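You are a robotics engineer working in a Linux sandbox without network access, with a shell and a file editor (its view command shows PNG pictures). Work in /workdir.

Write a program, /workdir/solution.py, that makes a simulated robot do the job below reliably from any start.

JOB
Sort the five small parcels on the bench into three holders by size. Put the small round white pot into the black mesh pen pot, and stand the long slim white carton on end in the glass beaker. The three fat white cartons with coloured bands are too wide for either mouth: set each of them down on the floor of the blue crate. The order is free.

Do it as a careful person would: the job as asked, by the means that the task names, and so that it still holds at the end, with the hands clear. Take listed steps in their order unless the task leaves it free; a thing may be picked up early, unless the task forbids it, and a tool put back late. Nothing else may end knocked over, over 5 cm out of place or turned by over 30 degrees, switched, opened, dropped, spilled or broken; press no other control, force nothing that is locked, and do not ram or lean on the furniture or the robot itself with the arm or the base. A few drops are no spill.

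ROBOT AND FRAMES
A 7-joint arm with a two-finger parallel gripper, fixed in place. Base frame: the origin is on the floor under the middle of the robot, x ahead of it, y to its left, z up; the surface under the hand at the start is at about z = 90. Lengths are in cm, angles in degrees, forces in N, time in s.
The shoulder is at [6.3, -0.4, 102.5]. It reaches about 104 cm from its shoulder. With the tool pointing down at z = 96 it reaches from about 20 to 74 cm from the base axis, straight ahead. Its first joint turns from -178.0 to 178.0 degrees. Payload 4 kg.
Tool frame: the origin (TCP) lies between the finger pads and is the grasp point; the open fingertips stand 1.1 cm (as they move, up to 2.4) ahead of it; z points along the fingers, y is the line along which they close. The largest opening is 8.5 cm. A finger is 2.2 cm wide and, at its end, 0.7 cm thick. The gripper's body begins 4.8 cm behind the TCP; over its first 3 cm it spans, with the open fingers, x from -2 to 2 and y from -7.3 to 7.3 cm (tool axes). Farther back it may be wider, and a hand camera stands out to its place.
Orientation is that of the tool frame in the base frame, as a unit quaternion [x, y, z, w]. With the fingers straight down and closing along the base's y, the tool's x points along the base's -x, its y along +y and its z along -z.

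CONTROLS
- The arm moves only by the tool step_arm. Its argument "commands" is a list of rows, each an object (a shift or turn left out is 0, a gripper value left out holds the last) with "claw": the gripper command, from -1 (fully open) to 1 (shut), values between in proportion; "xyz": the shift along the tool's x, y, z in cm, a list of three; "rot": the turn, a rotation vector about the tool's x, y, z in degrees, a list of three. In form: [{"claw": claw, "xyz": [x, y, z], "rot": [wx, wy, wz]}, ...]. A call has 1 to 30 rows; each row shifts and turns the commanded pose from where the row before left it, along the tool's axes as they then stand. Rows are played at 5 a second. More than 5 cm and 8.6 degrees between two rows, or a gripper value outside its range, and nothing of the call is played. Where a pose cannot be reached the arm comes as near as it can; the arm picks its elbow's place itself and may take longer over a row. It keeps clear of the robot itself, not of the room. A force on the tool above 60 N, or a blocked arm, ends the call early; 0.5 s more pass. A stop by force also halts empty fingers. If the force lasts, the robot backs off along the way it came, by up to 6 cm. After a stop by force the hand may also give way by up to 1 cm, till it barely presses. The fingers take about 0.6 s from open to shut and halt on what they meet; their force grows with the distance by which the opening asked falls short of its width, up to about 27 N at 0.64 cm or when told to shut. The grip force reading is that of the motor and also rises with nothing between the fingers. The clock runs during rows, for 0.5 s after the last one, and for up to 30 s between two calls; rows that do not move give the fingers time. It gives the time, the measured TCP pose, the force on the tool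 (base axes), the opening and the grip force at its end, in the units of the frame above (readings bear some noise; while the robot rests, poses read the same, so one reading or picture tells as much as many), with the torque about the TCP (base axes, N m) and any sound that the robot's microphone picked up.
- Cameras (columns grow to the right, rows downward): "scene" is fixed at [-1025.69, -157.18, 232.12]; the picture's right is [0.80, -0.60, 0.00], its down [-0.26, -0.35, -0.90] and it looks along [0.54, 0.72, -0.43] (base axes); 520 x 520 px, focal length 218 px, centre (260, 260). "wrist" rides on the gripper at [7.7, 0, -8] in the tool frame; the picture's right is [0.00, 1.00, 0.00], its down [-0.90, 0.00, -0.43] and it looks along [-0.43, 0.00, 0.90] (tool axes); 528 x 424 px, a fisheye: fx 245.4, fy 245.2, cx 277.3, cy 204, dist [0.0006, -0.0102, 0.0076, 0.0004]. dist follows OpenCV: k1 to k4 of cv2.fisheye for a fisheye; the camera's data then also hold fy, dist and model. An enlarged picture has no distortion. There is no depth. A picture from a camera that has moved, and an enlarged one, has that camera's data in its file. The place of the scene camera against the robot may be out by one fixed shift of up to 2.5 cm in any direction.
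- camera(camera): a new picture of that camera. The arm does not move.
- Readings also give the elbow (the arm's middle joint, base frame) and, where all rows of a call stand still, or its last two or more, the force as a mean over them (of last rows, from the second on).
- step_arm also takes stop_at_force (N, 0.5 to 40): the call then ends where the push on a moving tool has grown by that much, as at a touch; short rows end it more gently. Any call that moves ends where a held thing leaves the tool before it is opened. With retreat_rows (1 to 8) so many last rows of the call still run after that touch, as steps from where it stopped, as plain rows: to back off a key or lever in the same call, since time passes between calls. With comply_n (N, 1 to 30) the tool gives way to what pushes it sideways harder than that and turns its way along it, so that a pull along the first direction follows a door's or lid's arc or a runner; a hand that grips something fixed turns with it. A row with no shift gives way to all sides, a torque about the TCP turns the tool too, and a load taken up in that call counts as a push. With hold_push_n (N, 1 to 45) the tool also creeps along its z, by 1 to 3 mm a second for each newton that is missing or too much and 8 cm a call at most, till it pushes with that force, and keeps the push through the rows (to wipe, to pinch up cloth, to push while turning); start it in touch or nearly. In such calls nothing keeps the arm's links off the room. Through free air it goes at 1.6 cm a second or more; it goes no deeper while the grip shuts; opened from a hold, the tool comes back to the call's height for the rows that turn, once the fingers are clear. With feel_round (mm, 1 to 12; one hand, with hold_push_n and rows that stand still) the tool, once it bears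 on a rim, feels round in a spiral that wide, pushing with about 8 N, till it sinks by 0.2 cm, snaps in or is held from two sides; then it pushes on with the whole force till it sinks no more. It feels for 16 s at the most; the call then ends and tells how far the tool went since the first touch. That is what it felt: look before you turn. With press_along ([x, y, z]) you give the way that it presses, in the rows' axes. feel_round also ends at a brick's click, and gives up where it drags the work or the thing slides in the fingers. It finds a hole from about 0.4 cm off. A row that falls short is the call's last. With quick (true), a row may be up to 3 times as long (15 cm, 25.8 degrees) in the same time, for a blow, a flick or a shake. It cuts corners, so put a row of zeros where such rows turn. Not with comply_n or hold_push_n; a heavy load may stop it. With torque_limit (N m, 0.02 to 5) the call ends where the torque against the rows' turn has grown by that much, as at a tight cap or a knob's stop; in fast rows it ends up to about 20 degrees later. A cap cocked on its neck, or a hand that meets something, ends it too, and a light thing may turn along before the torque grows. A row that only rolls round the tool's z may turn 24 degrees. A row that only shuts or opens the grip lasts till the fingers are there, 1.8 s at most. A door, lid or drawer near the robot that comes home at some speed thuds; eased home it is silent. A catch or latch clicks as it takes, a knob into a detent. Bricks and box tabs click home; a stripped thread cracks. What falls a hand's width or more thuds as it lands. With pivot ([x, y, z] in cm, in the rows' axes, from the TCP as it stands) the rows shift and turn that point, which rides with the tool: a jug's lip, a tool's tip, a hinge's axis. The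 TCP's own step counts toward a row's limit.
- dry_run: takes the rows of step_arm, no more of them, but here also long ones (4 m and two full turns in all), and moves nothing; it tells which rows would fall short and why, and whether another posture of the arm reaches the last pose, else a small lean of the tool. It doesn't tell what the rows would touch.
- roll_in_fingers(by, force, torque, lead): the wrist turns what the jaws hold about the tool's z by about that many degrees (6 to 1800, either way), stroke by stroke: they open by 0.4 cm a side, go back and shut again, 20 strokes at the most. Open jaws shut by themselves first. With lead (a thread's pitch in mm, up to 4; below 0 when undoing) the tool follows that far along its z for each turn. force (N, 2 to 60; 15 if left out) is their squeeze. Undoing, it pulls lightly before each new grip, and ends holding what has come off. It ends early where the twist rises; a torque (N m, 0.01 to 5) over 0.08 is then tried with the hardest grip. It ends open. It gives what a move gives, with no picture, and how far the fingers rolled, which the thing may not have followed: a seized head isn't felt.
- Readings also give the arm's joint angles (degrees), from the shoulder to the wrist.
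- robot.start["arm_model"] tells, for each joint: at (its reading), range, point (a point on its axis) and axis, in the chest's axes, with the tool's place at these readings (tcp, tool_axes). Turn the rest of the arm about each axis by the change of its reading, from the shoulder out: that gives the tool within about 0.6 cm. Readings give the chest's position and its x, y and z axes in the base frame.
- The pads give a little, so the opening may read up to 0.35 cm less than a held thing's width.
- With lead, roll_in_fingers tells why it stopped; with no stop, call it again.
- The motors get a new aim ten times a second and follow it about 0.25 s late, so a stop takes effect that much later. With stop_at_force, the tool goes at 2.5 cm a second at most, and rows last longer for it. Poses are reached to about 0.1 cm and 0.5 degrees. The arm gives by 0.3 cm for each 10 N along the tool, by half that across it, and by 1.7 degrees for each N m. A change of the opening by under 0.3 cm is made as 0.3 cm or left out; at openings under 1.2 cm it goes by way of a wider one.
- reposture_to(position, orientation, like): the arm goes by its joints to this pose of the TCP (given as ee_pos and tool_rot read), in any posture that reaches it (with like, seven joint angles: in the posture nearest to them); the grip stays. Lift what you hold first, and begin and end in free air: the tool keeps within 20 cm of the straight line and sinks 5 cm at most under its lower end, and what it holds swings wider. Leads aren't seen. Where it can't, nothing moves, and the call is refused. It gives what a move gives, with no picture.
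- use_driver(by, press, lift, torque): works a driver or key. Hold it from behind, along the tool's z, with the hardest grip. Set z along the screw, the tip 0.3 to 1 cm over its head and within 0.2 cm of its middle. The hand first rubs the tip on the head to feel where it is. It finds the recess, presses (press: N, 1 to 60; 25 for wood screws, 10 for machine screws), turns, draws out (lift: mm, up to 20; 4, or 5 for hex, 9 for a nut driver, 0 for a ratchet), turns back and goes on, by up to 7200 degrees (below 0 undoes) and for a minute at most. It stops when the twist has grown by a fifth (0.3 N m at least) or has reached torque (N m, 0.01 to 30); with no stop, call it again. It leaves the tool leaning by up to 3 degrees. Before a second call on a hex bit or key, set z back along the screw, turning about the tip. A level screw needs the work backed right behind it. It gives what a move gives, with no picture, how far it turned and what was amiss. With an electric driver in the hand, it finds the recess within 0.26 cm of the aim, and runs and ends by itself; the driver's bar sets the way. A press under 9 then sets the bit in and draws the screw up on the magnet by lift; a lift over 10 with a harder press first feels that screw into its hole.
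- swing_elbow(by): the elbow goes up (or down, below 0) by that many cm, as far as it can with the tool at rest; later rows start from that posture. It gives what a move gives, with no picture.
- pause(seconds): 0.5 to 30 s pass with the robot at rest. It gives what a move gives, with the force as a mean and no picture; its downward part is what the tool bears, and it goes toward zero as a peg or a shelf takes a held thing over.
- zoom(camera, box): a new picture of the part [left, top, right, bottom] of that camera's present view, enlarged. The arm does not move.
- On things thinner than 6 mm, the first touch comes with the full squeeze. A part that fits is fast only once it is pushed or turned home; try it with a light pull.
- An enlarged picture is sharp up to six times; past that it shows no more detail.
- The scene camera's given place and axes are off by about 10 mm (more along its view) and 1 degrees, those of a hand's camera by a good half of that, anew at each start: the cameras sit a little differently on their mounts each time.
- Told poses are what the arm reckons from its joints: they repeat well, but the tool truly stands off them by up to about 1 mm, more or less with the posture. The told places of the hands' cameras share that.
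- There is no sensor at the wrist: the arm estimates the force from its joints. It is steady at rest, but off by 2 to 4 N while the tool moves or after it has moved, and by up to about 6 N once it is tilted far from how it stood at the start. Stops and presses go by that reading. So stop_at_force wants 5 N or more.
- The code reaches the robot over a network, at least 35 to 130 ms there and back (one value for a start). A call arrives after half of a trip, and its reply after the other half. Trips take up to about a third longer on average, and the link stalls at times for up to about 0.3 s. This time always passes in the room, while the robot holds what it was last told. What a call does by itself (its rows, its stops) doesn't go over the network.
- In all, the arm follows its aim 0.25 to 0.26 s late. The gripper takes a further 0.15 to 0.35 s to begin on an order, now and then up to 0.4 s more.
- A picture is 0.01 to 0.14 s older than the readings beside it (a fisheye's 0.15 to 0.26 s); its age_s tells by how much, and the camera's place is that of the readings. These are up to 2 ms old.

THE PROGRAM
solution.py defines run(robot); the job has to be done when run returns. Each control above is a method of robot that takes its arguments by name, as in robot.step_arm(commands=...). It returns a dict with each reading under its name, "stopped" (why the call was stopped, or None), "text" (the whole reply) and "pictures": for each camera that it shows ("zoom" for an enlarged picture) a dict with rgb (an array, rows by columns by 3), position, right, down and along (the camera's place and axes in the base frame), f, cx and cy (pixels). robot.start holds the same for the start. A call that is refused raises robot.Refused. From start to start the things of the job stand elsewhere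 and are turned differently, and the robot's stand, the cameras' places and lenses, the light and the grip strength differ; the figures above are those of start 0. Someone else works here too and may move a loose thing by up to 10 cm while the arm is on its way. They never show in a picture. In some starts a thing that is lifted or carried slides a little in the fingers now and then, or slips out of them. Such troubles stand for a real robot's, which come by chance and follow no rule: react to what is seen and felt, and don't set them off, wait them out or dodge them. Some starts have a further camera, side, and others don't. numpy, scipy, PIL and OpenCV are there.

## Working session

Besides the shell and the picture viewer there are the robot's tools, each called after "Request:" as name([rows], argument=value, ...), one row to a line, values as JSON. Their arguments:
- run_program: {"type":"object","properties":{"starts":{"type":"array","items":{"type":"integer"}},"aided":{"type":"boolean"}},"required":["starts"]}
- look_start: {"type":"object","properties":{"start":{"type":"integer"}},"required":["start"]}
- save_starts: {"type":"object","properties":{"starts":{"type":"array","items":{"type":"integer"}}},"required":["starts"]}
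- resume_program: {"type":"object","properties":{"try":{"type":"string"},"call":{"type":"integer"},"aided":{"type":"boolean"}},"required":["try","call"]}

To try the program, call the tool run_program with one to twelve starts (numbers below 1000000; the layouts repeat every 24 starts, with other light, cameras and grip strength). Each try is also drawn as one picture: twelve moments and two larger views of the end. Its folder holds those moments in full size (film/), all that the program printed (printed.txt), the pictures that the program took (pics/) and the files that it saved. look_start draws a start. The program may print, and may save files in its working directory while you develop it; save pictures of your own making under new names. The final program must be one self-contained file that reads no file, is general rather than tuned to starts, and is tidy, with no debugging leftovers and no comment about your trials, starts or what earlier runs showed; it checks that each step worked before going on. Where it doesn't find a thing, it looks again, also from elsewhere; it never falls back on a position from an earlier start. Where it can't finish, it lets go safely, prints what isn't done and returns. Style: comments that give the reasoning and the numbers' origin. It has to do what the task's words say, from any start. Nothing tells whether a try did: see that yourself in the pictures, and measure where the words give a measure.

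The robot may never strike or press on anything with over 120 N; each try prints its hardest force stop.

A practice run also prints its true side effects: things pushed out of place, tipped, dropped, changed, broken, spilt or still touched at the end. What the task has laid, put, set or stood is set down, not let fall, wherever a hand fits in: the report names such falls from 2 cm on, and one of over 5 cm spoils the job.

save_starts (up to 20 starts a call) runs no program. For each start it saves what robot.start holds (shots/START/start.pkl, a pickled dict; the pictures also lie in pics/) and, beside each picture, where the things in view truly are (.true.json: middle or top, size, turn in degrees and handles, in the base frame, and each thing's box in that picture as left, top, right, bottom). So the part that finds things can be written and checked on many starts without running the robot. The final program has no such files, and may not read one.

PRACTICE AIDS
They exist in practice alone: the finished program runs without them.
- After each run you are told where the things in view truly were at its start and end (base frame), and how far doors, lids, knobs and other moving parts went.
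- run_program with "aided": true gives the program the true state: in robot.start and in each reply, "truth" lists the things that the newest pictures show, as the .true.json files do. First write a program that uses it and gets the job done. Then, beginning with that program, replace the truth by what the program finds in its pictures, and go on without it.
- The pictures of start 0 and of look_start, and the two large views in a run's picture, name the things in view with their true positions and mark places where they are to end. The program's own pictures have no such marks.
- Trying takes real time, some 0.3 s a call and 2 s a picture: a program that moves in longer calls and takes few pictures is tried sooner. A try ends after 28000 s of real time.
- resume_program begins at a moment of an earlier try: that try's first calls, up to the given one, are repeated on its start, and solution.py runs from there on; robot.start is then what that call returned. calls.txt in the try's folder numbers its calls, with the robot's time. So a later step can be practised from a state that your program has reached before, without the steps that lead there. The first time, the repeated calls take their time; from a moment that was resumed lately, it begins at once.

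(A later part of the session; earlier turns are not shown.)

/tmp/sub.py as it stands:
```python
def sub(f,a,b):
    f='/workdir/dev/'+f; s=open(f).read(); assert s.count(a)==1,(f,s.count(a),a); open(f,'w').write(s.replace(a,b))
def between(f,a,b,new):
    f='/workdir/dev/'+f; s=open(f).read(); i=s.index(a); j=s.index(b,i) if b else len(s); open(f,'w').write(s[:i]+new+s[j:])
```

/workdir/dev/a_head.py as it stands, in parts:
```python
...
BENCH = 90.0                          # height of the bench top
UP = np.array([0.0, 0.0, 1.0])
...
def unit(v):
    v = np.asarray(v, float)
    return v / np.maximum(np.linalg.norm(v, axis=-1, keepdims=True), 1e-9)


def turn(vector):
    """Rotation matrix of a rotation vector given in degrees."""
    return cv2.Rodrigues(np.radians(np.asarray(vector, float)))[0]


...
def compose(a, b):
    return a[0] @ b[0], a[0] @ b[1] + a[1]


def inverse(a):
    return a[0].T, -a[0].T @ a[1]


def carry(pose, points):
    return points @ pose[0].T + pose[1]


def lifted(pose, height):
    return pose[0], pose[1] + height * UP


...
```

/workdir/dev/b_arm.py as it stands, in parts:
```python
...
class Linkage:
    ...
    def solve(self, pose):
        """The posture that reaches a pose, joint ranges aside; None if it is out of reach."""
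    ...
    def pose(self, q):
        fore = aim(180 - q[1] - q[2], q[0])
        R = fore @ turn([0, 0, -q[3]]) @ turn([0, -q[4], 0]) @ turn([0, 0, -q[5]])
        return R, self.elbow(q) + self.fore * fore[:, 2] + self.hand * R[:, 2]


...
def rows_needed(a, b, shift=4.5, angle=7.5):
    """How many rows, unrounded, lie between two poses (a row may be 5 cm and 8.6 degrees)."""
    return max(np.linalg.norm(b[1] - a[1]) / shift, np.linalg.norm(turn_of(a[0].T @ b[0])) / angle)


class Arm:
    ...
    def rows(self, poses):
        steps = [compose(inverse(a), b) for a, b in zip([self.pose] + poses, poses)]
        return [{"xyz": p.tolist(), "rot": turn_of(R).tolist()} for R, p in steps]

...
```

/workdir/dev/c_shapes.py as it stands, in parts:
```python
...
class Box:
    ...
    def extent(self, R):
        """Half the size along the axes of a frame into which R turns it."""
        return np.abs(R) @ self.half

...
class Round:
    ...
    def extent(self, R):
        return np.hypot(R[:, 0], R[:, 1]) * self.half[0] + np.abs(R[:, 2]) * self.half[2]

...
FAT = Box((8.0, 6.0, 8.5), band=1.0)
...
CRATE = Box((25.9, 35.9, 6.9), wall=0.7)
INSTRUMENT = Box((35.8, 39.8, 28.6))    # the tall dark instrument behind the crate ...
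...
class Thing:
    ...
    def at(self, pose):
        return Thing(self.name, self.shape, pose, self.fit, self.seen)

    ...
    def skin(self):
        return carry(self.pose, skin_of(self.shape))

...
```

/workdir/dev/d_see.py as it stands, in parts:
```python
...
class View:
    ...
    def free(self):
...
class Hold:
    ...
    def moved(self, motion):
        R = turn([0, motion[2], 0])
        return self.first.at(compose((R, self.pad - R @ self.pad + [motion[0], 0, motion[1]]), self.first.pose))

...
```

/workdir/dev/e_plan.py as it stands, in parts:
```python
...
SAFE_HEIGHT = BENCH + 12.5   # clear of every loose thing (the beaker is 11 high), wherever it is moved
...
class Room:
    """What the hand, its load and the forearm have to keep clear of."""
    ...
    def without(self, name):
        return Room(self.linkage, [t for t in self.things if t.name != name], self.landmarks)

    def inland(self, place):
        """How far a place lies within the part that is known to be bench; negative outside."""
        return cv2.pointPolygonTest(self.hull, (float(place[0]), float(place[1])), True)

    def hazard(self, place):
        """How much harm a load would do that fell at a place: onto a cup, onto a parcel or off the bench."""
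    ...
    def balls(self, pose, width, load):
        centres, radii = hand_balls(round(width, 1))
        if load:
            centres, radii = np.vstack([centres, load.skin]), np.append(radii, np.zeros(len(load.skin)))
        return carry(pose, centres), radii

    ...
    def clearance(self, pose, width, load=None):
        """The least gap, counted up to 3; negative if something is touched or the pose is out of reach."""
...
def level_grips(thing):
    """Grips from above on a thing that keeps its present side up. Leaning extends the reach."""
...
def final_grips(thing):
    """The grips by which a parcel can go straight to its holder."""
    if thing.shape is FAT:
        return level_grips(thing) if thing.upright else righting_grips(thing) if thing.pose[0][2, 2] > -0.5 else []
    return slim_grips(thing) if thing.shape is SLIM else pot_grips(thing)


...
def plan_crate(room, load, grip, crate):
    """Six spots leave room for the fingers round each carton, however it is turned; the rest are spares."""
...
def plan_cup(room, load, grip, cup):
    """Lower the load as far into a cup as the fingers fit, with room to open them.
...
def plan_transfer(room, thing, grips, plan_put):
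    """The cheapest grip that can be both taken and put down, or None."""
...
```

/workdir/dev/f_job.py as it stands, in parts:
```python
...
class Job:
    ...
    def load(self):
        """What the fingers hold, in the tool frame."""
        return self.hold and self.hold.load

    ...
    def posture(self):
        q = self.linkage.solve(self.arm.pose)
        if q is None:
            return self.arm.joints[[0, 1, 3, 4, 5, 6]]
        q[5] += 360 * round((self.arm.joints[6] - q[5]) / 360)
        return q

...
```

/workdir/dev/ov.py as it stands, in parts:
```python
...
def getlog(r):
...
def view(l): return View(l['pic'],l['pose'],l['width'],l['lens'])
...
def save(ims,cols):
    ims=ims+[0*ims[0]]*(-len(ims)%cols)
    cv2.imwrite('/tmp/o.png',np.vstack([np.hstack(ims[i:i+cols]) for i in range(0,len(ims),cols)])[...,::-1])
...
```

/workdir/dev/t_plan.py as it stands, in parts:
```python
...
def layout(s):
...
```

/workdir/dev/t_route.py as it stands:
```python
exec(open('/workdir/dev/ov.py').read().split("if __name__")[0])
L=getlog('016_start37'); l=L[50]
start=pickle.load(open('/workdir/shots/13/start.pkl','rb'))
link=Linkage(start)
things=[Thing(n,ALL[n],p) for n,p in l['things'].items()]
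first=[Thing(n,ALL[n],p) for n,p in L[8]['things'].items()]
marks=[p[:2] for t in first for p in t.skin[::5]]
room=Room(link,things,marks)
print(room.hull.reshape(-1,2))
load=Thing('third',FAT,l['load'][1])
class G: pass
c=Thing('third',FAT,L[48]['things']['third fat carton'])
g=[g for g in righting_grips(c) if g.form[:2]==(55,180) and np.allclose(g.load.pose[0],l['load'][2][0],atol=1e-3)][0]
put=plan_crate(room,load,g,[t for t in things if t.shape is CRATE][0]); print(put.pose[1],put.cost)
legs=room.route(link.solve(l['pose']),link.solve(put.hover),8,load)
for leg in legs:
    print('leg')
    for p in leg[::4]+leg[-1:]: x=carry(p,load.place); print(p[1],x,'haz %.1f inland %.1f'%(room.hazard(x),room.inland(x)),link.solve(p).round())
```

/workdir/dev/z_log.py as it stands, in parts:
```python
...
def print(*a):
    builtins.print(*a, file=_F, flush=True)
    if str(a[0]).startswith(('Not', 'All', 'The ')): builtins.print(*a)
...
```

```bash
cd /workdir && cat dev/t_plan.py; cat dev/c_shapes.py; cat /tmp/sub.py; ls shots/3 shots/3/pics; python3 -c "
import json,glob
d=json.load(open(glob.glob('shots/3/pics/*scene.true.json')[0]))
d=d if isinstance(d,list) else d.get('things',d)
for t in d: print({k:v for k,v in t.items() if k in ('name','centre','size','top')})
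"
```

```text
import pickle,time,sys,json,glob
for f in('a_head','b_arm','c_shapes','d_see','e_plan'): exec(open(f'/workdir/dev/{f}.py').read())
NAMES={'lens tissue box':('fat 1 carton',FAT),'sealing ring box':('fat 2 carton',FAT),'syringe filter box':('fat 3 carton',FAT),'tube cap box':('slim carton',SLIM),'weighing pot':('pot',POT),'pen pot':('pen pot',PEN_POT),'beaker':('beaker',BEAKER)}
def layout(s):
    th={}
    for f in glob.glob(f'/workdir/shots/{s}/pics/*.true.json'):
        for t in json.load(open(f))['things']: th[t['name']+('' if 'centre' in t else ' top')]=t
    if s<12: th.update(pickle.load(open(f'/workdir/runs/006_start{s+24}/log.pkl','rb'))[-1][3])
    W={}
    for k,(n,sh) in NAMES.items(): W[n]=Thing(n,sh,(turn([0,0,th[k]['yaw']]),np.array([*th[k]['centre'][:2],BENCH+sh.half[2]])))
    W['crate']=Thing('crate',CRATE,(np.eye(3),np.array([*th['incoming sample crate top']['top'][:2],93.45])))
    d=th['spare detector']['centre'][:2] if 'spare detector' in th else {8:(81.9,45),11:(91.9,50),23:(91.9,55)}.get(s,(86.9,50))
    W['instrument']=Thing('instrument',INSTRUMENT,(np.eye(3),np.array([*d,105.5])))
    return W
L=Linkage(pickle.load(open('/workdir/shots/0/start.pkl','rb')))
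if __name__=='__main__':
  for s in map(int,sys.argv[1:]):
    W=layout(s); out=f'{s}:'; t0=time.time(); todo=[n for n in W if n.startswith('fat')]
    while todo:
        P={n:plan_transfer(Room(L,W.values()),W[n],level_grips(W[n]),lambda r,l,g:plan_crate(r,l,g,W['crate'])) for n in todo}
        P={n:p for n,p in P.items() if p}
        if not P: out+=' FAT FAIL'; break
        n=min(P,key=lambda n:P[n][0].cost+P[n][1].cost); g,pick,put=P[n]; todo.remove(n)
        out+=f' [l{g.form[0]} w{g.width:.0f} o{pick.opening:.1f} c{pick.cost:.1f}]'
        W[n]=W[n].at(compose(put.pose,g.load.pose))
    for n,G,c in(('pot',pot_grips,'pen pot'),('slim carton',slim_grips,'beaker')):
        p=plan_transfer(Room(L,W.values()),W[n],G(W[n]),lambda r,l,g:plan_cup(r,l,g,W[c]))
        if p:
            g,pick,put=p; out+=f' {n[:4]} l{g.form[0]} fall {put.fall:.1f} tilt{np.degrees(np.arccos(min(1,(put.pose[0]@g.load.pose[0]@g.stance.T)[2,2]))):.0f} j7 {L.solve(pick.pose)[5]:.0f}/{L.solve(put.pose)[5]:.0f} hov {Room(L,[]).lowest(pick.hover,5):.0f}'; W[n]=W[n].at(compose(put.pose,g.load.pose))
        else: out+=f' {n} FAIL'
    print(out,'%.0fs'%(time.time()-t0))


# ---------------------------------------------------------------- shapes

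def strip(a, b, step):
    """Points spread along a line, short of its ends, and the line's direction at each."""
    a, b = np.array(a, float), np.array(b, float)
    count = int(np.clip(np.linalg.norm(b - a) / step, 2, 24))
    share = (np.arange(count) + 0.5) / count
    return a + share[:, None] * (b - a), np.tile(unit(b - a), (count, 1))


def joined(parts):
    return [np.concatenate(column) for column in zip(*parts)]


def block_distance(excess):
    """Signed distance from a block, given how far a point lies beyond each pair of faces."""
    return np.linalg.norm(np.maximum(excess, 0), axis=-1) + np.minimum(excess.max(-1), 0)


class Box:
    """A box round its middle, with a printed band along its top's +y edge or a hollow inside."""
    is_round = False
    see_through = False

    def __init__(self, size, band=0.0, wall=0.0):
        self.half, self.band, self.wall = np.array(size) / 2, band, wall
        x, y, z = self.half
        lines = [((-x, y - band, z), (x, y - band, z))] if band else []
        for a, b in itertools.product((-1, 1), repeat=2):
            lines += [((-x, a * y, b * z), (x, a * y, b * z)), ((a * x, -y, b * z), (a * x, y, b * z)),
                      ((a * x, b * y, -z), (a * x, b * y, z))]
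        for a in (-1, 1) if wall else ():
            lines += [((wall - x, a * (y - wall), z), (x - wall, a * (y - wall), z)),
                      ((a * (x - wall), wall - y, z), (a * (x - wall), y - wall, z))]
        self.lines = joined(strip(a, b, 0.5) for a, b in lines)

    def edges(self, eye):
        return self.lines

    def extent(self, R):
        """Half the size along the axes of a frame into which R turns it."""
        return np.abs(R) @ self.half

    def distance(self, points):
        excess = np.abs(points) - self.half
        distance = block_distance(excess)
        if self.wall:
            hollow = excess + self.wall
            hollow[..., 2] = HOLDER_FLOOR - self.half[2] - points[..., 2]
            distance = np.maximum(distance, -block_distance(hollow))
        return distance


class Round:
    """Cylinders (radius, height) stacked along z, round their middle; with a bore, a cup."""
    is_round = True
    band = 0.0

    def __init__(self, steps, bore=0.0):
        radii, heights = np.array(steps).T
        self.half = np.array([radii.max(), radii.max(), heights.sum() / 2])
        levels = np.cumsum([0, *heights]) - self.half[2]
        self.steps = list(zip(radii, levels, levels[1:]))
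        self.bore, self.see_through = bore, bore > 0
        ring = np.array([heading(a) for a in range(0, 360, 10)])
        self.rings = [(r * ring + z * UP, np.cross(UP, ring)) for r, *ends in self.steps for z in ends]

    def edges(self, eye):
        """The rings, and the lines along which the walls turn away from the eye."""
        walls = []
        for r, low, high in self.steps:
            if np.hypot(eye[0], eye[1]) > 1.5 * r:
                spread = np.degrees(np.arccos(r / np.hypot(eye[0], eye[1])))
                feet = [r * heading(bearing(eye) + side * spread) for side in (-1, 1)]
                walls += [strip(foot + low * UP, foot + high * UP, 0.5) for foot in feet]
        return joined(self.rings + walls)

    def extent(self, R):
        return np.hypot(R[:, 0], R[:, 1]) * self.half[0] + np.abs(R[:, 2]) * self.half[2]

    def distance(self, points):
        radius, z = np.hypot(points[..., 0], points[..., 1]), points[..., 2]
        distance = np.min([block_distance(np.stack([radius - r, np.maximum(low - z, z - high)], -1))
                           for r, low, high in self.steps], axis=0)
        if self.bore:
            hollow = np.stack([radius - self.bore, HOLDER_FLOOR - self.half[2] - z], -1)
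            distance = np.maximum(distance, -block_distance(hollow))
        return distance


# Sizes of the things, measured on calibrated close-ups.
HOLDER_FLOOR = 0.5      # the floors of the crate and the cups lie this far over the bench
CAP_HEIGHT = 1.65
FAT = Box((8.0, 6.0, 8.5), band=1.0)
SLIM = Box((4.0, 10.0, 4.0), band=1.7)
POT = Round([(2.38, 3.6), (1.75, CAP_HEIGHT)])
PEN_POT = Round([(4.0, 9.8)], bore=3.7)
BEAKER = Round([(4.02, 11.0)], bore=3.75)
CRATE = Box((25.9, 35.9, 6.9), wall=0.7)
INSTRUMENT = Box((35.8, 39.8, 28.6))    # the tall dark instrument behind the crate ...
INSTRUMENT_FEET = 1.2                   # ... and its feet


@functools.lru_cache(maxsize=None)
def skin_of(shape):
    """Points along all edges of a shape."""
    eyes = [100 * heading(a) for a in (0, 45, 90, 135)]
    return np.unique(np.concatenate([shape.edges(eye)[0] for eye in eyes]), axis=0)


class Thing:
    """A shape at a pose. fit and seen tell how well the pictures bore it out (see refine)."""

    def __init__(self, name, shape, pose, fit=0.0, seen=0.0):
        self.name, self.shape, self.pose, self.fit, self.seen = name, shape, pose, fit, seen
        self.place = pose[1]

    def at(self, pose):
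        return Thing(self.name, self.shape, pose, self.fit, self.seen)

    def distance(self, points):
        return self.shape.distance((points - self.place) @ self.pose[0])

    def skin(self):
        return carry(self.pose, skin_of(self.shape))

    @property
    def upright(self):
        return self.pose[0][2, 2] > 0.9

    @property
    def askew(self):
        """Whether it leans on something or lies on it."""
        return np.abs(self.pose[0][2]).max() < 0.99 or self.bottom > BENCH + HOLDER_FLOOR + 1

    @property
    def stance(self):
        """The way of resting flat, as a turn of its own axes, that is nearest to its present one."""
        tilts = (0, 0, 0), (180, 0, 0), (90, 0, 0), (-90, 0, 0), (0, 90, 0), (0, -90, 0)
        return max(map(turn, tilts), key=lambda R: R[2] @ self.pose[0][2])

    @property
    def top(self):
        return self.skin[:, 2].max()

    @property
    def bottom(self):
        return self.skin[:, 2].min()


def fingertip(width):
    """How far the fingertips stand ahead of the TCP: they swing on 5.75 cm links, 1.1 cm when open."""
    return np.sqrt(5.75 ** 2 - (width / 2 - 0.57) ** 2) - 3.3


@functools.lru_cache(maxsize=None)
def hand_balls(width):
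    """The hand and wrist as balls (centres in the tool frame, radii), measured on side views."""
    y, tip = width / 2, fingertip(width)
    knuckle, pin = (y + 2.55, tip - 5.1), (y + 0.75, tip - 4.45)
    crank = 6.2 - 0.01 * (8.5 - width) ** 2, -8.7 + 0.27 * (8.5 - width)
    bars = [((0, 0, -14.5), (0, 0, -29), 4.0), ((0, 0, -31), (0, 0, -31), 6.0),     # wrist
            ((0, -2.2, -8.7), (0, 2.2, -8.7), 2.4), ((0, 0, -12), (0, 0, -12), 4.0),  # palm
            ((8.1, 0, -9), (8.1, 0, -9), 2.2), ((4, 0, -11), (7, 0, -9.7), 1.2),     # camera, bracket
            ((6, -3, -15.5), (6, 3, -15.5), 2.3), ((-3.8, 0, -10.8), (-3.8, 0, -12.4), 2.2)]  # other fittings
    for s in (-1, 1):
        bars += [((x, s * (y + 0.35), tip - 0.3), (x, s * (y + 0.35), tip - 3.5), 0.36) for x in (-0.8, 0, 0.8)]
        for x in (-1, 1):
            bars += [((0.45 * x, s * (y + 1.1), tip - 0.9), (0.45 * x, s * (y + 1.1), tip - 3.9), 0.35),    # rib
                     ((0.3 * x, s * (y + 1.4), tip - 4.3), (0.3 * x, s * (y + 2.3), tip - 4.8), 0.5),       # its foot
                     ((0.9 * x, s * knuckle[0], knuckle[1]), (0.9 * x, s * crank[0], crank[1]), 0.65),      # outer link
                     ((0.9 * x, s * pin[0], pin[1]), (1.4 * x, s * 1.3, -7.75), 0.65)]                      # inner link
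    centres = [np.linspace(a, b, int(np.linalg.norm(np.subtract(a, b)) / r * 1.2) + 2) for a, b, r in bars]
    return np.concatenate(centres), np.repeat([bar[2] for bar in bars], [len(c) for c in centres])
def sub(f,a,b):
    f='/workdir/dev/'+f; s=open(f).read(); assert s.count(a)==1,(f,s.count(a),a); open(f,'w').write(s.replace(a,b))
def between(f,a,b,new):
    f='/workdir/dev/'+f; s=open(f).read(); i=s.index(a); j=s.index(b,i) if b else len(s); open(f,'w').write(s[:i]+new+s[j:])
shots/3:
pics
start.pkl

shots/3/pics:
000_scene.json
000_scene.png
000_scene.true.json
000_wrist.json
000_wrist.png
000_wrist.true.json
{'name': 'weighing pot', 'centre': [49.1, 9.3, 92.6], 'size': [4.8, 4.8, 5.3]}
{'name': 'pen pot', 'centre': [61.6, 26.9, 94.9], 'size': [8.0, 8.0, 9.8]}
{'name': 'tube cap box', 'centre': [34.8, -15.6, 92.0], 'size': [4.0, 10.0, 4.0]}
{'name': 'beaker', 'centre': [63.2, 7.8, 95.5], 'size': [8.2, 8.2, 11.0]}
{'name': 'sealing ring box', 'centre': [44.3, 20.9, 94.2], 'size': [8.0, 6.0, 8.5]}
{'name': 'incoming sample crate', 'top': [40.4, 45.0, 90.5], 'size': [22.0, 32.0]}
{'name': 'lens tissue box', 'centre': [33.5, 16.0, 94.2], 'size': [8.0, 6.0, 8.5]}
{'name': 'syringe filter box', 'centre': [46.9, -1.0, 94.2], 'size': [8.0, 6.0, 8.5]}
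{'name': 'incoming sample crate', 'centre': [40.4, 45.0, 93.5], 'size': [36.0, 26.0, 7.0]}
```

```bash
cd /workdir && export OMP_NUM_THREADS=1 OPENBLAS_NUM_THREADS=1; cp -r dev /tmp/dev_bak3; cat > dev/t_route2.py <<'E'
import sys
D=sys.argv[1]
src=open('/workdir/dev/t_plan.py').read().split("if __name__")[0].replace("/workdir/dev/",D+"/")
exec(src)
rng=np.random.default_rng(1); rows=[]
for s in range(24):
    W=layout(s); marks=[p[:2] for t in W.values() for p in t.skin[::5]]
    def room(): return Room(L,W.values(),marks)
    def ev(n,tr,tag):
        r=room().without(n); t0=time.time()
        legs=r.route(L.solve(tr.pick.hover),L.solve(tr.put.hover),tr.grip.width,tr.grip.load); dt=time.time()-t0
        if not legs: print(s,n,tag,'NO ROUTE'); return
        P=[p for l in legs for p in l]; X=np.array([carry(p,tr.grip.load.place) for p in P]); w=np.array([0]+[rows_needed(a,b) for a,b in zip(P,P[1:])])
        inl=np.array([r.inland(x) for x in X]); cup=np.array([min(np.linalg.norm((W[c].place-x)[:2]) for c in('pen pot','beaker') if c!=dict(pot='pen pot').get(n,'beaker' if n[0]=='s' else '')) for x in X])
        rows.append((tag,w.sum(),X[:,2].max()-90,(w*(inl<3)).sum(),(w*(cup<8)).sum(),dt))
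    todo=[n for n in W if n.startswith('fat')]
    while todo:
        crate=lambda r,l,g:plan_crate(r,l,g,W['crate'])
        P={n:plan_transfer(room(),W[n],level_grips(W[n]),crate) for n in todo}; P={n:p for n,p in P.items() if p}
        if not P: break
        n=min(P,key=lambda n:P[n].cost); tr=P[n]; todo.remove(n); ev(n,tr,'fat')
        old=W[n]; t=resting_(n,rng) if 0 else None
        R=turn([0,0,rng.uniform(0,360)])@turn([[90,0,0],[0,90,0]][rng.integers(2)])
        W[n]=old.at((R,np.array([*old.place[:2],BENCH+FAT.extent(R)[2]])))
        t2=plan_transfer(room(),W[n],final_grips(W[n]),crate)
        if t2: ev(n,t2,'tipped')
        W[n]=old.at(compose(tr.put.pose,tr.grip.load.pose))
    for n,c in(('pot','pen pot'),('slim carton','beaker')):
        tr=plan_transfer(room(),W[n],final_grips(W[n]),lambda r,l,g:plan_cup(r,l,g,W[c]))
        if tr: ev(n,tr,n); W[n]=W[n].at(compose(tr.put.pose,tr.grip.load.pose))
for tag in('fat','tipped','pot','slim carton'):
    A=np.array([r[1:] for r in rows if r[0]==tag]); print(tag,len(A),'rows,maxh,edge,cup,dt mean',A.mean(0).round(1),'max',A.max(0).round(1))
E
python3 dev/t_route2.py /tmp/dev_bak3 > /tmp/old.txt 2>&1 &
python3 - <<'E'
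exec(open('/tmp/sub.py').read())
between('e_plan.py','    def hazard(self','    def balls(','''    def hazard(self, place):
        """How much harm a load would do that fell from a place: off the bench, onto a cup or onto a parcel."""
        tumble = 0.4 * max(place[2] - BENCH, 10)     # how far it may go astray: 6 to 7 from the safe height
        harm = tumble / 3 + 4 * np.clip(1 - self.inland(place) / tumble, 0, 2)
        for thing in self.things:
            if thing.shape not in (CRATE, INSTRUMENT):
                near = np.clip((tumble + 4.5 - np.linalg.norm((thing.place - place)[:2])) / 5, 0, 1)
                harm += near * (4 if thing.shape.see_through else 2)
        return harm

''')
between('e_plan.py','    def route(self','class Grip:','''    def levelled(self, poses, bow, width, load):
        """A path with the same ends and turning that runs level, bowed to one side; None if the arm cannot follow it."""
        linkage, share = self.linkage, np.linspace(0, 1, len(poses))
        first, last = poses[0][1], poses[-1][1]
        places = np.linspace(first, last, len(poses)) + np.outer(np.sin(np.pi * share), bow * unit(np.cross(UP, last - first)))
        poses = [(R, place) for (R, _), place in zip(poses, places)]
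        lowest = np.array([self.lowest(pose, width, load) for pose in poses])
        poses = list(map(lifted, poses, np.linspace(lowest[0], lowest[-1], len(poses)) - lowest))
        postures = [linkage.posture(pose) for pose in poses[1:-1]]
        if any(q is None for q in postures):
            return None
        return poses if np.abs(np.diff([linkage.solve(poses[0]), *postures, linkage.solve(poses[-1])], axis=0)).max() < 12 else None

    def route(self, start, goal, width, load):
        """Legs (lists of poses) from one posture to another: direct, or up and round."""
        linkage = self.linkage
        ends = [linkage.pose(q) for q in (start, goal)]
        gap = min([1.6] + [self.clearance(pose, width, load) for pose in ends]) - 0.1

        def detours(q, pose):
            raised = [linkage.posture(lifted(pose, height)) for height in (3, 7, 14)]
            tucked = np.array([q[0], -10, 75, q[3] / 2, 85, q[5]])     # hand high and near the base
            return [q] + [r for r in raised if r is not None] + [q + s * (tucked - q) for s in (0.15, 0.3, 0.6, 1)]

        def priced(poses):
            # Ways below the safe height count for more, since things may have been moved.
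            sag = np.array([max(0, SAFE_HEIGHT - 0.5 - self.lowest(pose, width, load)) for pose in poses[1:]])
            steps = np.array([rows_needed(p, q) for p, q in zip(poses, poses[1:])])
            harm = np.array([self.hazard(carry(pose, load.place)) if load else 1 for pose in poses[1:]])
            return (steps * (3 * sag + harm)).sum() + 3, poses

        def leg(a, b, bows=()):
            """The cheapest free way between two postures: straight by the joints, or level with one of some bows."""
            ways = [[linkage.pose(q) for q in np.linspace(a, b, int(np.abs(b - a).max() / 2.5) + 2)]]
            ways += filter(None, [self.levelled(ways[0], bow, width, load) for bow in bows])
            for cost, poses in sorted(map(priced, ways), key=lambda way: way[0]):
                if all(self.clearance(pose, width, load) >= gap for pose in poses):
                    return cost, poses
            return np.inf, None

        def stub(a, b):
            return (0.0, []) if a is b else leg(a, b)

        outs = [(q, *stub(start, q)) for q in detours(start, ends[0])]
        ins = [(q, *stub(q, goal)) for q in detours(goal, ends[1])]
        best_cost, best = np.inf, None
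        for (a, cost_a, out), (b, cost_b, into) in sorted(itertools.product(outs, ins), key=lambda p: p[0][1] + p[1][1]):
            if cost_a + cost_b + (2 if load else 1) * rows_needed(linkage.pose(a), linkage.pose(b)) + 3 < best_cost:
                cost, middle = leg(a, b, (0, -5, 5, -10, 10, -15, 15) if load else ())
                if cost_a + cost + cost_b < best_cost:
                    best_cost, best = cost_a + cost + cost_b, [poses for poses in (out, middle, into) if poses]
        return best


''')
E
python3 dev/t_route.py | tail -22; python3 dev/t_route2.py /workdir/dev; wait; cat /tmp/old.txt
```

```text
 [ 86.12  -6.09]
 [ 87.33  -5.85]
 [ 88.53  -5.16]
 [ 88.9   -4.81]
 [ 89.72  -3.46]
 [104.83  25.1 ]]
[41.1  55.22 96.75] 1.4027835809120681
leg
[ 50.86  11.96 106.62] [ 52.86  11.97 105.54] haz 2.1 inland 17.7 [ 24.   1. 113.  23.  36. -38.]
[ 48.83  15.21 107.32] [ 50.79  15.48 106.2 ] haz 2.2 inland 16.6 [ 31.   1. 111.  27.  41. -32.]
[ 46.87  18.48 108.1 ] [ 48.75  18.99 106.9 ] haz 2.3 inland 14.6 [ 39.   1. 109.  30.  46. -24.]
[ 45.08  21.79 108.84] [ 46.82  22.48 107.55] haz 2.3 inland 12.6 [ 46.   2. 107.  33.  52. -17.]
[ 43.5   25.15 109.52] [ 45.09  25.97 108.11] haz 2.5 inland 10.8 [ 53.   4. 104.  36.  57.  -8.]
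[ 42.2   28.56 110.07] [ 43.62  29.46 108.54] haz 2.8 inland 9.3 [ 59.   7. 101.  38.  61.   1.]
[ 41.21  32.05 110.48] [ 42.46  32.96 108.81] haz 2.9 inland 8.1 [65. 10. 97. 40. 64. 12.]
[ 40.53  35.61 110.73] [ 41.64  36.46 108.94] haz 4.3 inland 7.3 [69. 14. 93. 42. 67. 22.]
[ 40.16  39.24 110.81] [ 41.17  39.98 108.91] haz 4.9 inland 6.8 [72. 18. 88. 45. 69. 33.]
[ 40.08  42.93 110.67] [ 41.03  43.53 108.69] haz 5.0 inland 6.6 [75. 22. 84. 48. 71. 45.]
[ 40.23  46.68 110.31] [ 41.16  47.1  108.27] haz 4.8 inland 6.7 [77. 27. 79. 50. 72. 56.]
[ 40.56  50.46 109.74] [ 41.53  50.7  107.69] haz 4.4 inland 7.0 [78. 32. 75. 54. 72. 68.]
[ 40.99  54.27 108.97] [ 42.04  54.32 106.95] haz 2.9 inland 7.5 [80. 37. 70. 57. 72. 79.]
[ 41.1   55.22 108.75] [ 42.18  55.23 106.75] haz 2.4 inland 7.6 [80. 38. 69. 58. 72. 82.]
fat 72 rows,maxh,edge,cup,dt mean [12.2 18.2  0.   0.   0.7] max [23.4 19.   0.3  0.   1.8]
tipped 47 rows,maxh,edge,cup,dt mean [22.2 19.5  0.1  0.   2.4] max [41.8 28.2  2.9  0.   7.1]
pot 24 rows,maxh,edge,cup,dt mean [ 7.3 15.7  0.2  0.   0.3] max [14.9 17.8  1.2  0.   0.7]
slim carton 22 rows,maxh,edge,cup,dt mean [17.6 18.7  0.3  0.   1.2] max [23.9 22.7  6.3  0.   3.2]
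fat 72 rows,maxh,edge,cup,dt mean [12.4 19.2  0.2  0.   0.8] max [23.4 23.3  4.9  0.   3.5]
tipped 47 rows,maxh,edge,cup,dt mean [24.3 28.7  1.4  0.   3.3] max [44.6 41.8 15.2  0.  10.8]
pot 24 rows,maxh,edge,cup,dt mean [ 7.5 17.2  0.3  0.   0.7] max [18.3 27.5  2.3  0.   1.2]
slim carton 22 rows,maxh,edge,cup,dt mean [20.7 31.1  3.   0.   2. ] max [26.5 40.5 15.4  0.   3.2]
```

```bash
cd /workdir && grep -n "gone first" -B12 -A6 runs/016_start18/trace.txt | cut -c1-200; grep -n "STATE 12s" -B22 runs/016_start16/trace.txt | cut -c1-200;  grep -n "STATE 16s" -B18 runs/016_start17/trace.txt | cut -c1-200
```

```text
242-  look 58 t=352 at [44.76  7.32 99.03] j [  2.  25.  32. 108. -52.  83. -41.] w 8.5
243-   crate: [51.56 39.33 93.45] fit 0.59 seen 0.6 err [-0.34 -0.67 -0.05] up [0. 0. 1.]
244-   second fat carton: [44.87  9.53 93.  ] fit 0.83 seen 1.0 err [0.07 0.03 0.  ] up [ 0. -1. -0.]
245-  lower to [44.75  7.35 99.06] short -0.03 off [ 0.   -0.02 -0.03] F [0.4, 1.1, 0.5]
246-  lower to [44.75  7.35 93.93] short 0.05 off [-0.04 -0.02  0.05] F [0.2, 2.9, -0.9]
247-  open_to 7.45 -> 7.88 f 16.1
248-  look 59 t=359 at [44.72  7.33 94.03] j [  0.  30.  30. 112. -55.  78. -33.] w 7.88
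249-  look 60 t=363 at [ 44.69   7.39 106.34] j [  2.  18.  31. 101. -48.  89. -51.] w 7.84
250-   load like 0.97 fit 0.71 known True motion [0.  0.  1.5] err [ 0.01 -0.05  0.16] tilt 88 [87, 0, 0]
251-  plan_put [56.45 39.31 96.94] fall 0.0 cost 0.7 0.0s
252-  look 61 t=372 at [ 56.64  39.34 109.  ] j [ 55.  27.   3.  79.  42.  53. -73.] w 7.84
253-   load like 0.94 fit 1.03 known True motion [-0.03 -0.03  0.75] err [-0.21  0.03  0.1 ] tilt 1 [1, 0, 0]
254:   gone first fat carton
255-Trying again: the first fat carton is not where it was.
256-  look 62 t=376 at [ 31.82  43.75 113.33] j [ 54.  25. -14.  59.  10.  92. -45.] w 7.84
257-   load like 0.97 fit 0.86 known True motion [ 0.   -0.06  0.75] err [-0.1   0.02  0.21] tilt 39 [37, 0, 0]
258-  look 63 t=380 at [ 30.96  33.86 113.32] j [ 51.  14.  -8.  75.   7.  90. -73.] w 7.84
259-   load like 0.97 fit 0.96 known True motion [0.  0.  1.5] err [-0.07  0.02  0.14] tilt 39 [38, 0, 0]
260-  look 64 t=386 at [ 53.89  30.76 113.39] j [ 23.  37. -22.  41.  10. 100.  32.] w 7.84
261-   load like 0.92 fit 0.89 known True motion [-0.03  0.3   3.75] err [-0.02 -0.09  0.18] tilt 36 [35, 0, 0]
262-   crate: [51.9  40.   93.45] fit 0.84 seen 1.7 err [-0.   -0.   -0.05] up [0. 0. 1.]
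263-   third fat carton: [46.07 28.44 94.75] fit 0.90 seen 1.8 err [ 0.07 -0.06  0.05] up [0. 0. 1.]
264-   first fat carton: [45.42 40.09 94.75] fit 0.89 seen 3.0 err [ 0.02 -0.01  0.05] up [0. 0. 1.]
265-  STATE 16s [('seal', [53.7, 30.3, 110.6], 35)]
266-  look 65 t=390 at [ 53.89  30.76 113.39] j [ 23.  37. -22.  41.  10. 100.  32.] w 7.84
267-   load like 0.92 fit 0.90 known True motion [-0.03  0.3   3.75] err [-0.02 -0.09  0.18] tilt 36 [35, 0, 0]
268-  plan_put [56.62 39.99 97.2 ] fall 0.0 cost 0.6 0.0s
269-  look 66 t=396 at [ 56.62  40.02 109.23] j [ 56.  28.   4.  75.  37.  56. -68.] w 7.84
270-   load like 0.91 fit 0.96 known True motion [-0.03  0.33  4.5 ] err [-0.16  0.    0.06] tilt 1 [1, 0, 0]
271:   gone first fat carton
272-Trying again: the first fat carton is not where it was.
273-  look 67 t=400 at [ 31.9   43.76 113.35] j [ 55.  25. -12.  59.   9.  92. -44.] w 7.84
274-   load like 0.93 fit 0.85 known True motion [-0.03  0.33  4.5 ] err [-0.02 -0.02  0.1 ] tilt 35 [35, 0, 0]
275-  look 68 t=404 at [ 31.02  33.79 113.35] j [ 53.  14.  -6.  75.   6.  90. -72.] w 7.84
276-   load like 0.93 fit 0.91 known True motion [-0.03  0.33  4.5 ] err [-0.03  0.01  0.1 ] tilt 36 [35, 0, 0]
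277-  look 69 t=410 at [ 53.88  30.67 113.43] j [ 24.  36. -20.  41.   9. 100.  33.] w 7.84
99-  plan_put [ 87.45  17.49 100.04] fall 3.1 cost 7.4 0.1s
100-  look 30 t=182 at [ 80.49  17.46 108.51] j [  9.  41. -11.  51.  13.  54. -10.] w 3.51
101-   load like 0.82 fit 0.82 known True motion [0.03 0.   0.  ] err [ 0.06 -0.08  0.02] tilt 0 [0]
102-   pen pot: [87.59 17.41 94.9 ] fit 0.93 seen 0.7 err [-0.01 -0.09  0.  ] up [0. 0. 1.]
103-  plan_put [ 87.34  17.37 100.02] fall 3.1 cost 7.4 0.1s
104-  look 31 t=185 at [ 87.34  17.36 108.96] j [ 11.  58. -11.  16.  12.  72.  -5.] w 3.51
105-   load like 0.76 fit 0.76 known True motion [ 0.06 -0.03  0.  ] err [ 0.09 -0.1   0.  ] tilt 0 [0]
106-  plan_put [87.33 17.36 99.98] fall 3.1 cost 7.4 0.1s
107-  lower to [87.33 17.36 99.98] short 0.02 off [-0.02  0.02  0.02] F [-0.9, -0.9, 2.0]
108-      TRUTH weighing pot [88.1, 17.6, 96.2] 83.0 -> [88.1, 17.6, 93.0] tilt 0 [90.4, 95.7]
109-  open_to 3.85 -> 3.82 f 0.0
110-  look 32 t=198 at [ 63.75  18.33 108.33] j [ 19.  43.  -3.  37.   7.  99. -68.] w 3.82
111-   pen pot: [87.62 17.52 94.9 ] fit 0.82 seen 0.7 err [0.02 0.02 0.  ] up [0. 0. 1.]
112-  in cup ('pot',) set()
113-  open_to 8.50 -> 8.5 f 0.1
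114-  look 33 t=204 at [ 76.58  25.   112.59] j [ 20.  52. -10.  16.  13.  88. -10.] w 8.5
115-  look 34 t=207 at [ 74.28  16.24 112.62] j [ 18.  42.  -3.  35.  15.  82. -32.] w 8.5
116-  look 35 t=210 at [ 80.5    6.41 112.63] j [  2.  51. -12.  18.   8.  86.   6.] w 8.5
117-   pen pot: [87.62 17.47 94.9 ] fit 0.84 seen 3.0 err [ 0.02 -0.03  0.  ] up [0. 0. 1.]
118-  look 36 t=215 at [ 71.69  12.13 107.31] j [  1.  44. -18.  40.   6.  83.  24.] w 8.5
119-   pen pot: [87.72 17.5  94.9 ] fit 0.61 seen 0.9 err [ 0.12 -0.    0.  ] up [0. 0. 1.]
120-  in cup ('pot',) {'pot'}
121:  STATE 12s []
228-  plan_put [ 81.54 -18.79 102.85] fall 2.3 cost 5.6 0.0s
229-  look 59 t=361 at [ 81.48 -18.8  112.45] j [-21.  36. -10.  58.   4.  41.   3.] w 3.96
230-   load like 0.96 fit 0.27 known True motion [-0.03  0.12  4.5 ] err [ 0.13 -0.1  -0.02] tilt 89 [88]
231-  plan_put [ 81.55 -18.79 102.86] fall 2.3 cost 5.6 0.0s
232-  lower to [ 81.55 -18.79 102.86] short 0.03 off [ 0.14 -0.03  0.03] F [-0.8, 1.6, -0.6]
233-      TRUTH tube cap box [82.8, -19.0, 97.4] -100.0 -> [82.7, -19.0, 95.4] tilt 90 [90.4, 100.4]
234-  open_to 4.35 -> 4.4 f 0.0
235-  look 60 t=374 at [ 65.51 -11.71 108.27] j [-11.  40.  -2.  42.   3.  93. -29.] w 4.4
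236-   beaker: [ 82.63 -18.98  95.5 ] fit 0.78 seen 0.6 err [-0.07  0.02  0.  ] up [0. 0. 1.]
237-  in cup ('slim carton',) {'pot'}
238-  open_to 8.50 -> 8.53 f 0.0
239-  look 61 t=380 at [ 85.62 -10.06 111.99] j [ -6.  50.  -3.  26.   8.  70. -10.] w 8.53
240-  look 62 t=383 at [ 69.11 -14.16 112.29] j [ -4.  31.   5.  56.  11.  72. -33.] w 8.53
241-  look 63 t=387 at [ 81.38 -27.76 111.91] j [-15.  54.   5.  18.   8.  76. -22.] w 8.53
242-   beaker: [ 82.74 -18.94  95.5 ] fit 0.63 seen 2.5 err [0.04 0.06 0.  ] up [0. 0. 1.]
243-  look 64 t=393 at [ 75.54 -14.84 107.09] j [ -8.  55.   3.  16.   5.  96. -28.] w 8.53
244-   beaker: [ 82.81 -19.01  95.5 ] fit 0.55 seen 1.0 err [ 0.11 -0.01  0.  ] up [0. 0. 1.]
245-  in cup ('slim carton',) {'pot', 'slim carton'}
246:  STATE 16s [('tube', [82.7, -19.0, 95.4], 90)]
```

```bash
cd /workdir && python3 dev/ov.py 016_start18 o 61 66 62
```

```text
(no output)
```

View /tmp/o.png

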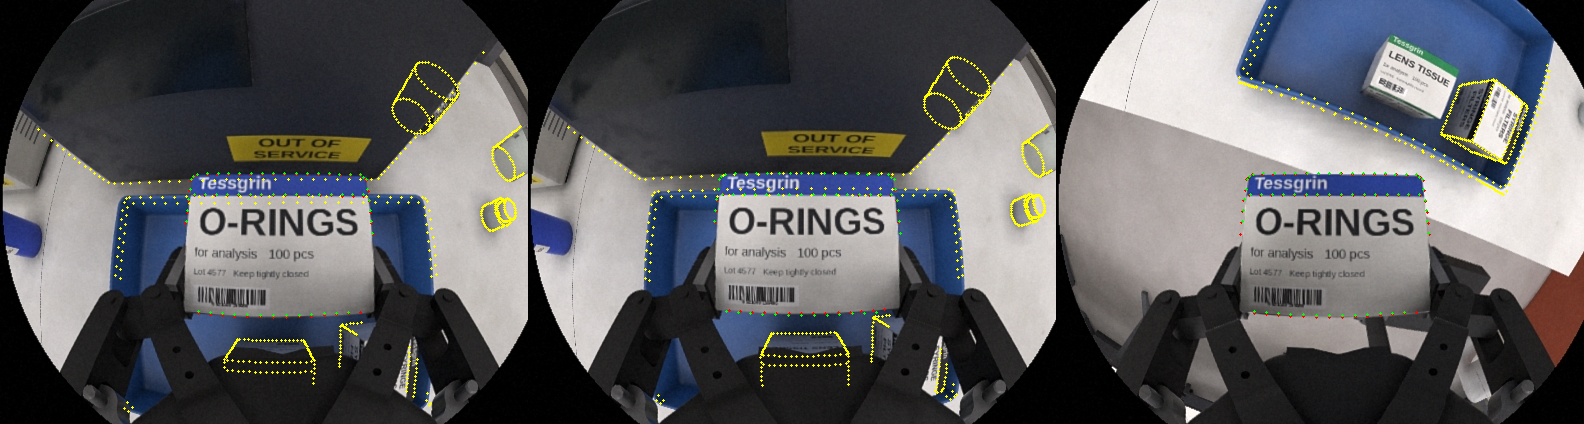

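```bash
cd /workdir && cat > dev/t_mask.py <<'E'
exec(open('/workdir/dev/ov.py').read().split("if __name__")[0])
ims=[]
for r,i in(('016_start37',2),('016_start37',14),('016_start16',32),('016_start17',3),('016_start20',3),('016_start34',3)):
    l=getlog(r)[i]; v=view(l); im=cv2.resize((255*(v.rgb/255.)**.55).astype(np.uint8),None,fx=1,fy=1)
    c,_=cv2.findContours(v.free.astype(np.uint8),cv2.RETR_LIST,cv2.CHAIN_APPROX_NONE); cv2.drawContours(im,c,-1,(255,0,0),1); ims.append(im[200:])
    print(l['width'],carry(inverse(v.tool),v.eye),v.focus,v.centre)
save(ims,3)
E
python3 dev/t_mask.py
```

```text
8.53 [ 7.9   0.   -8.01] [245.4 245.2] [276.8 203.5]
8.43 [ 7.87 -0.53 -8.25] [245.4 245.2] [276.8 203.5]
3.82 [ 7.38  0.25 -8.04] [245.4 245.2] [276.8 203.5]
8.53 [ 7.82 -0.11 -8.  ] [245.4 245.2] [276.8 203.5]
8.52 [ 7.95 -0.14 -7.93] [245.4 245.2] [276.8 203.5]
8.51 [ 7.48  0.09 -8.01] [245.4 245.2] [276.8 203.5]
```

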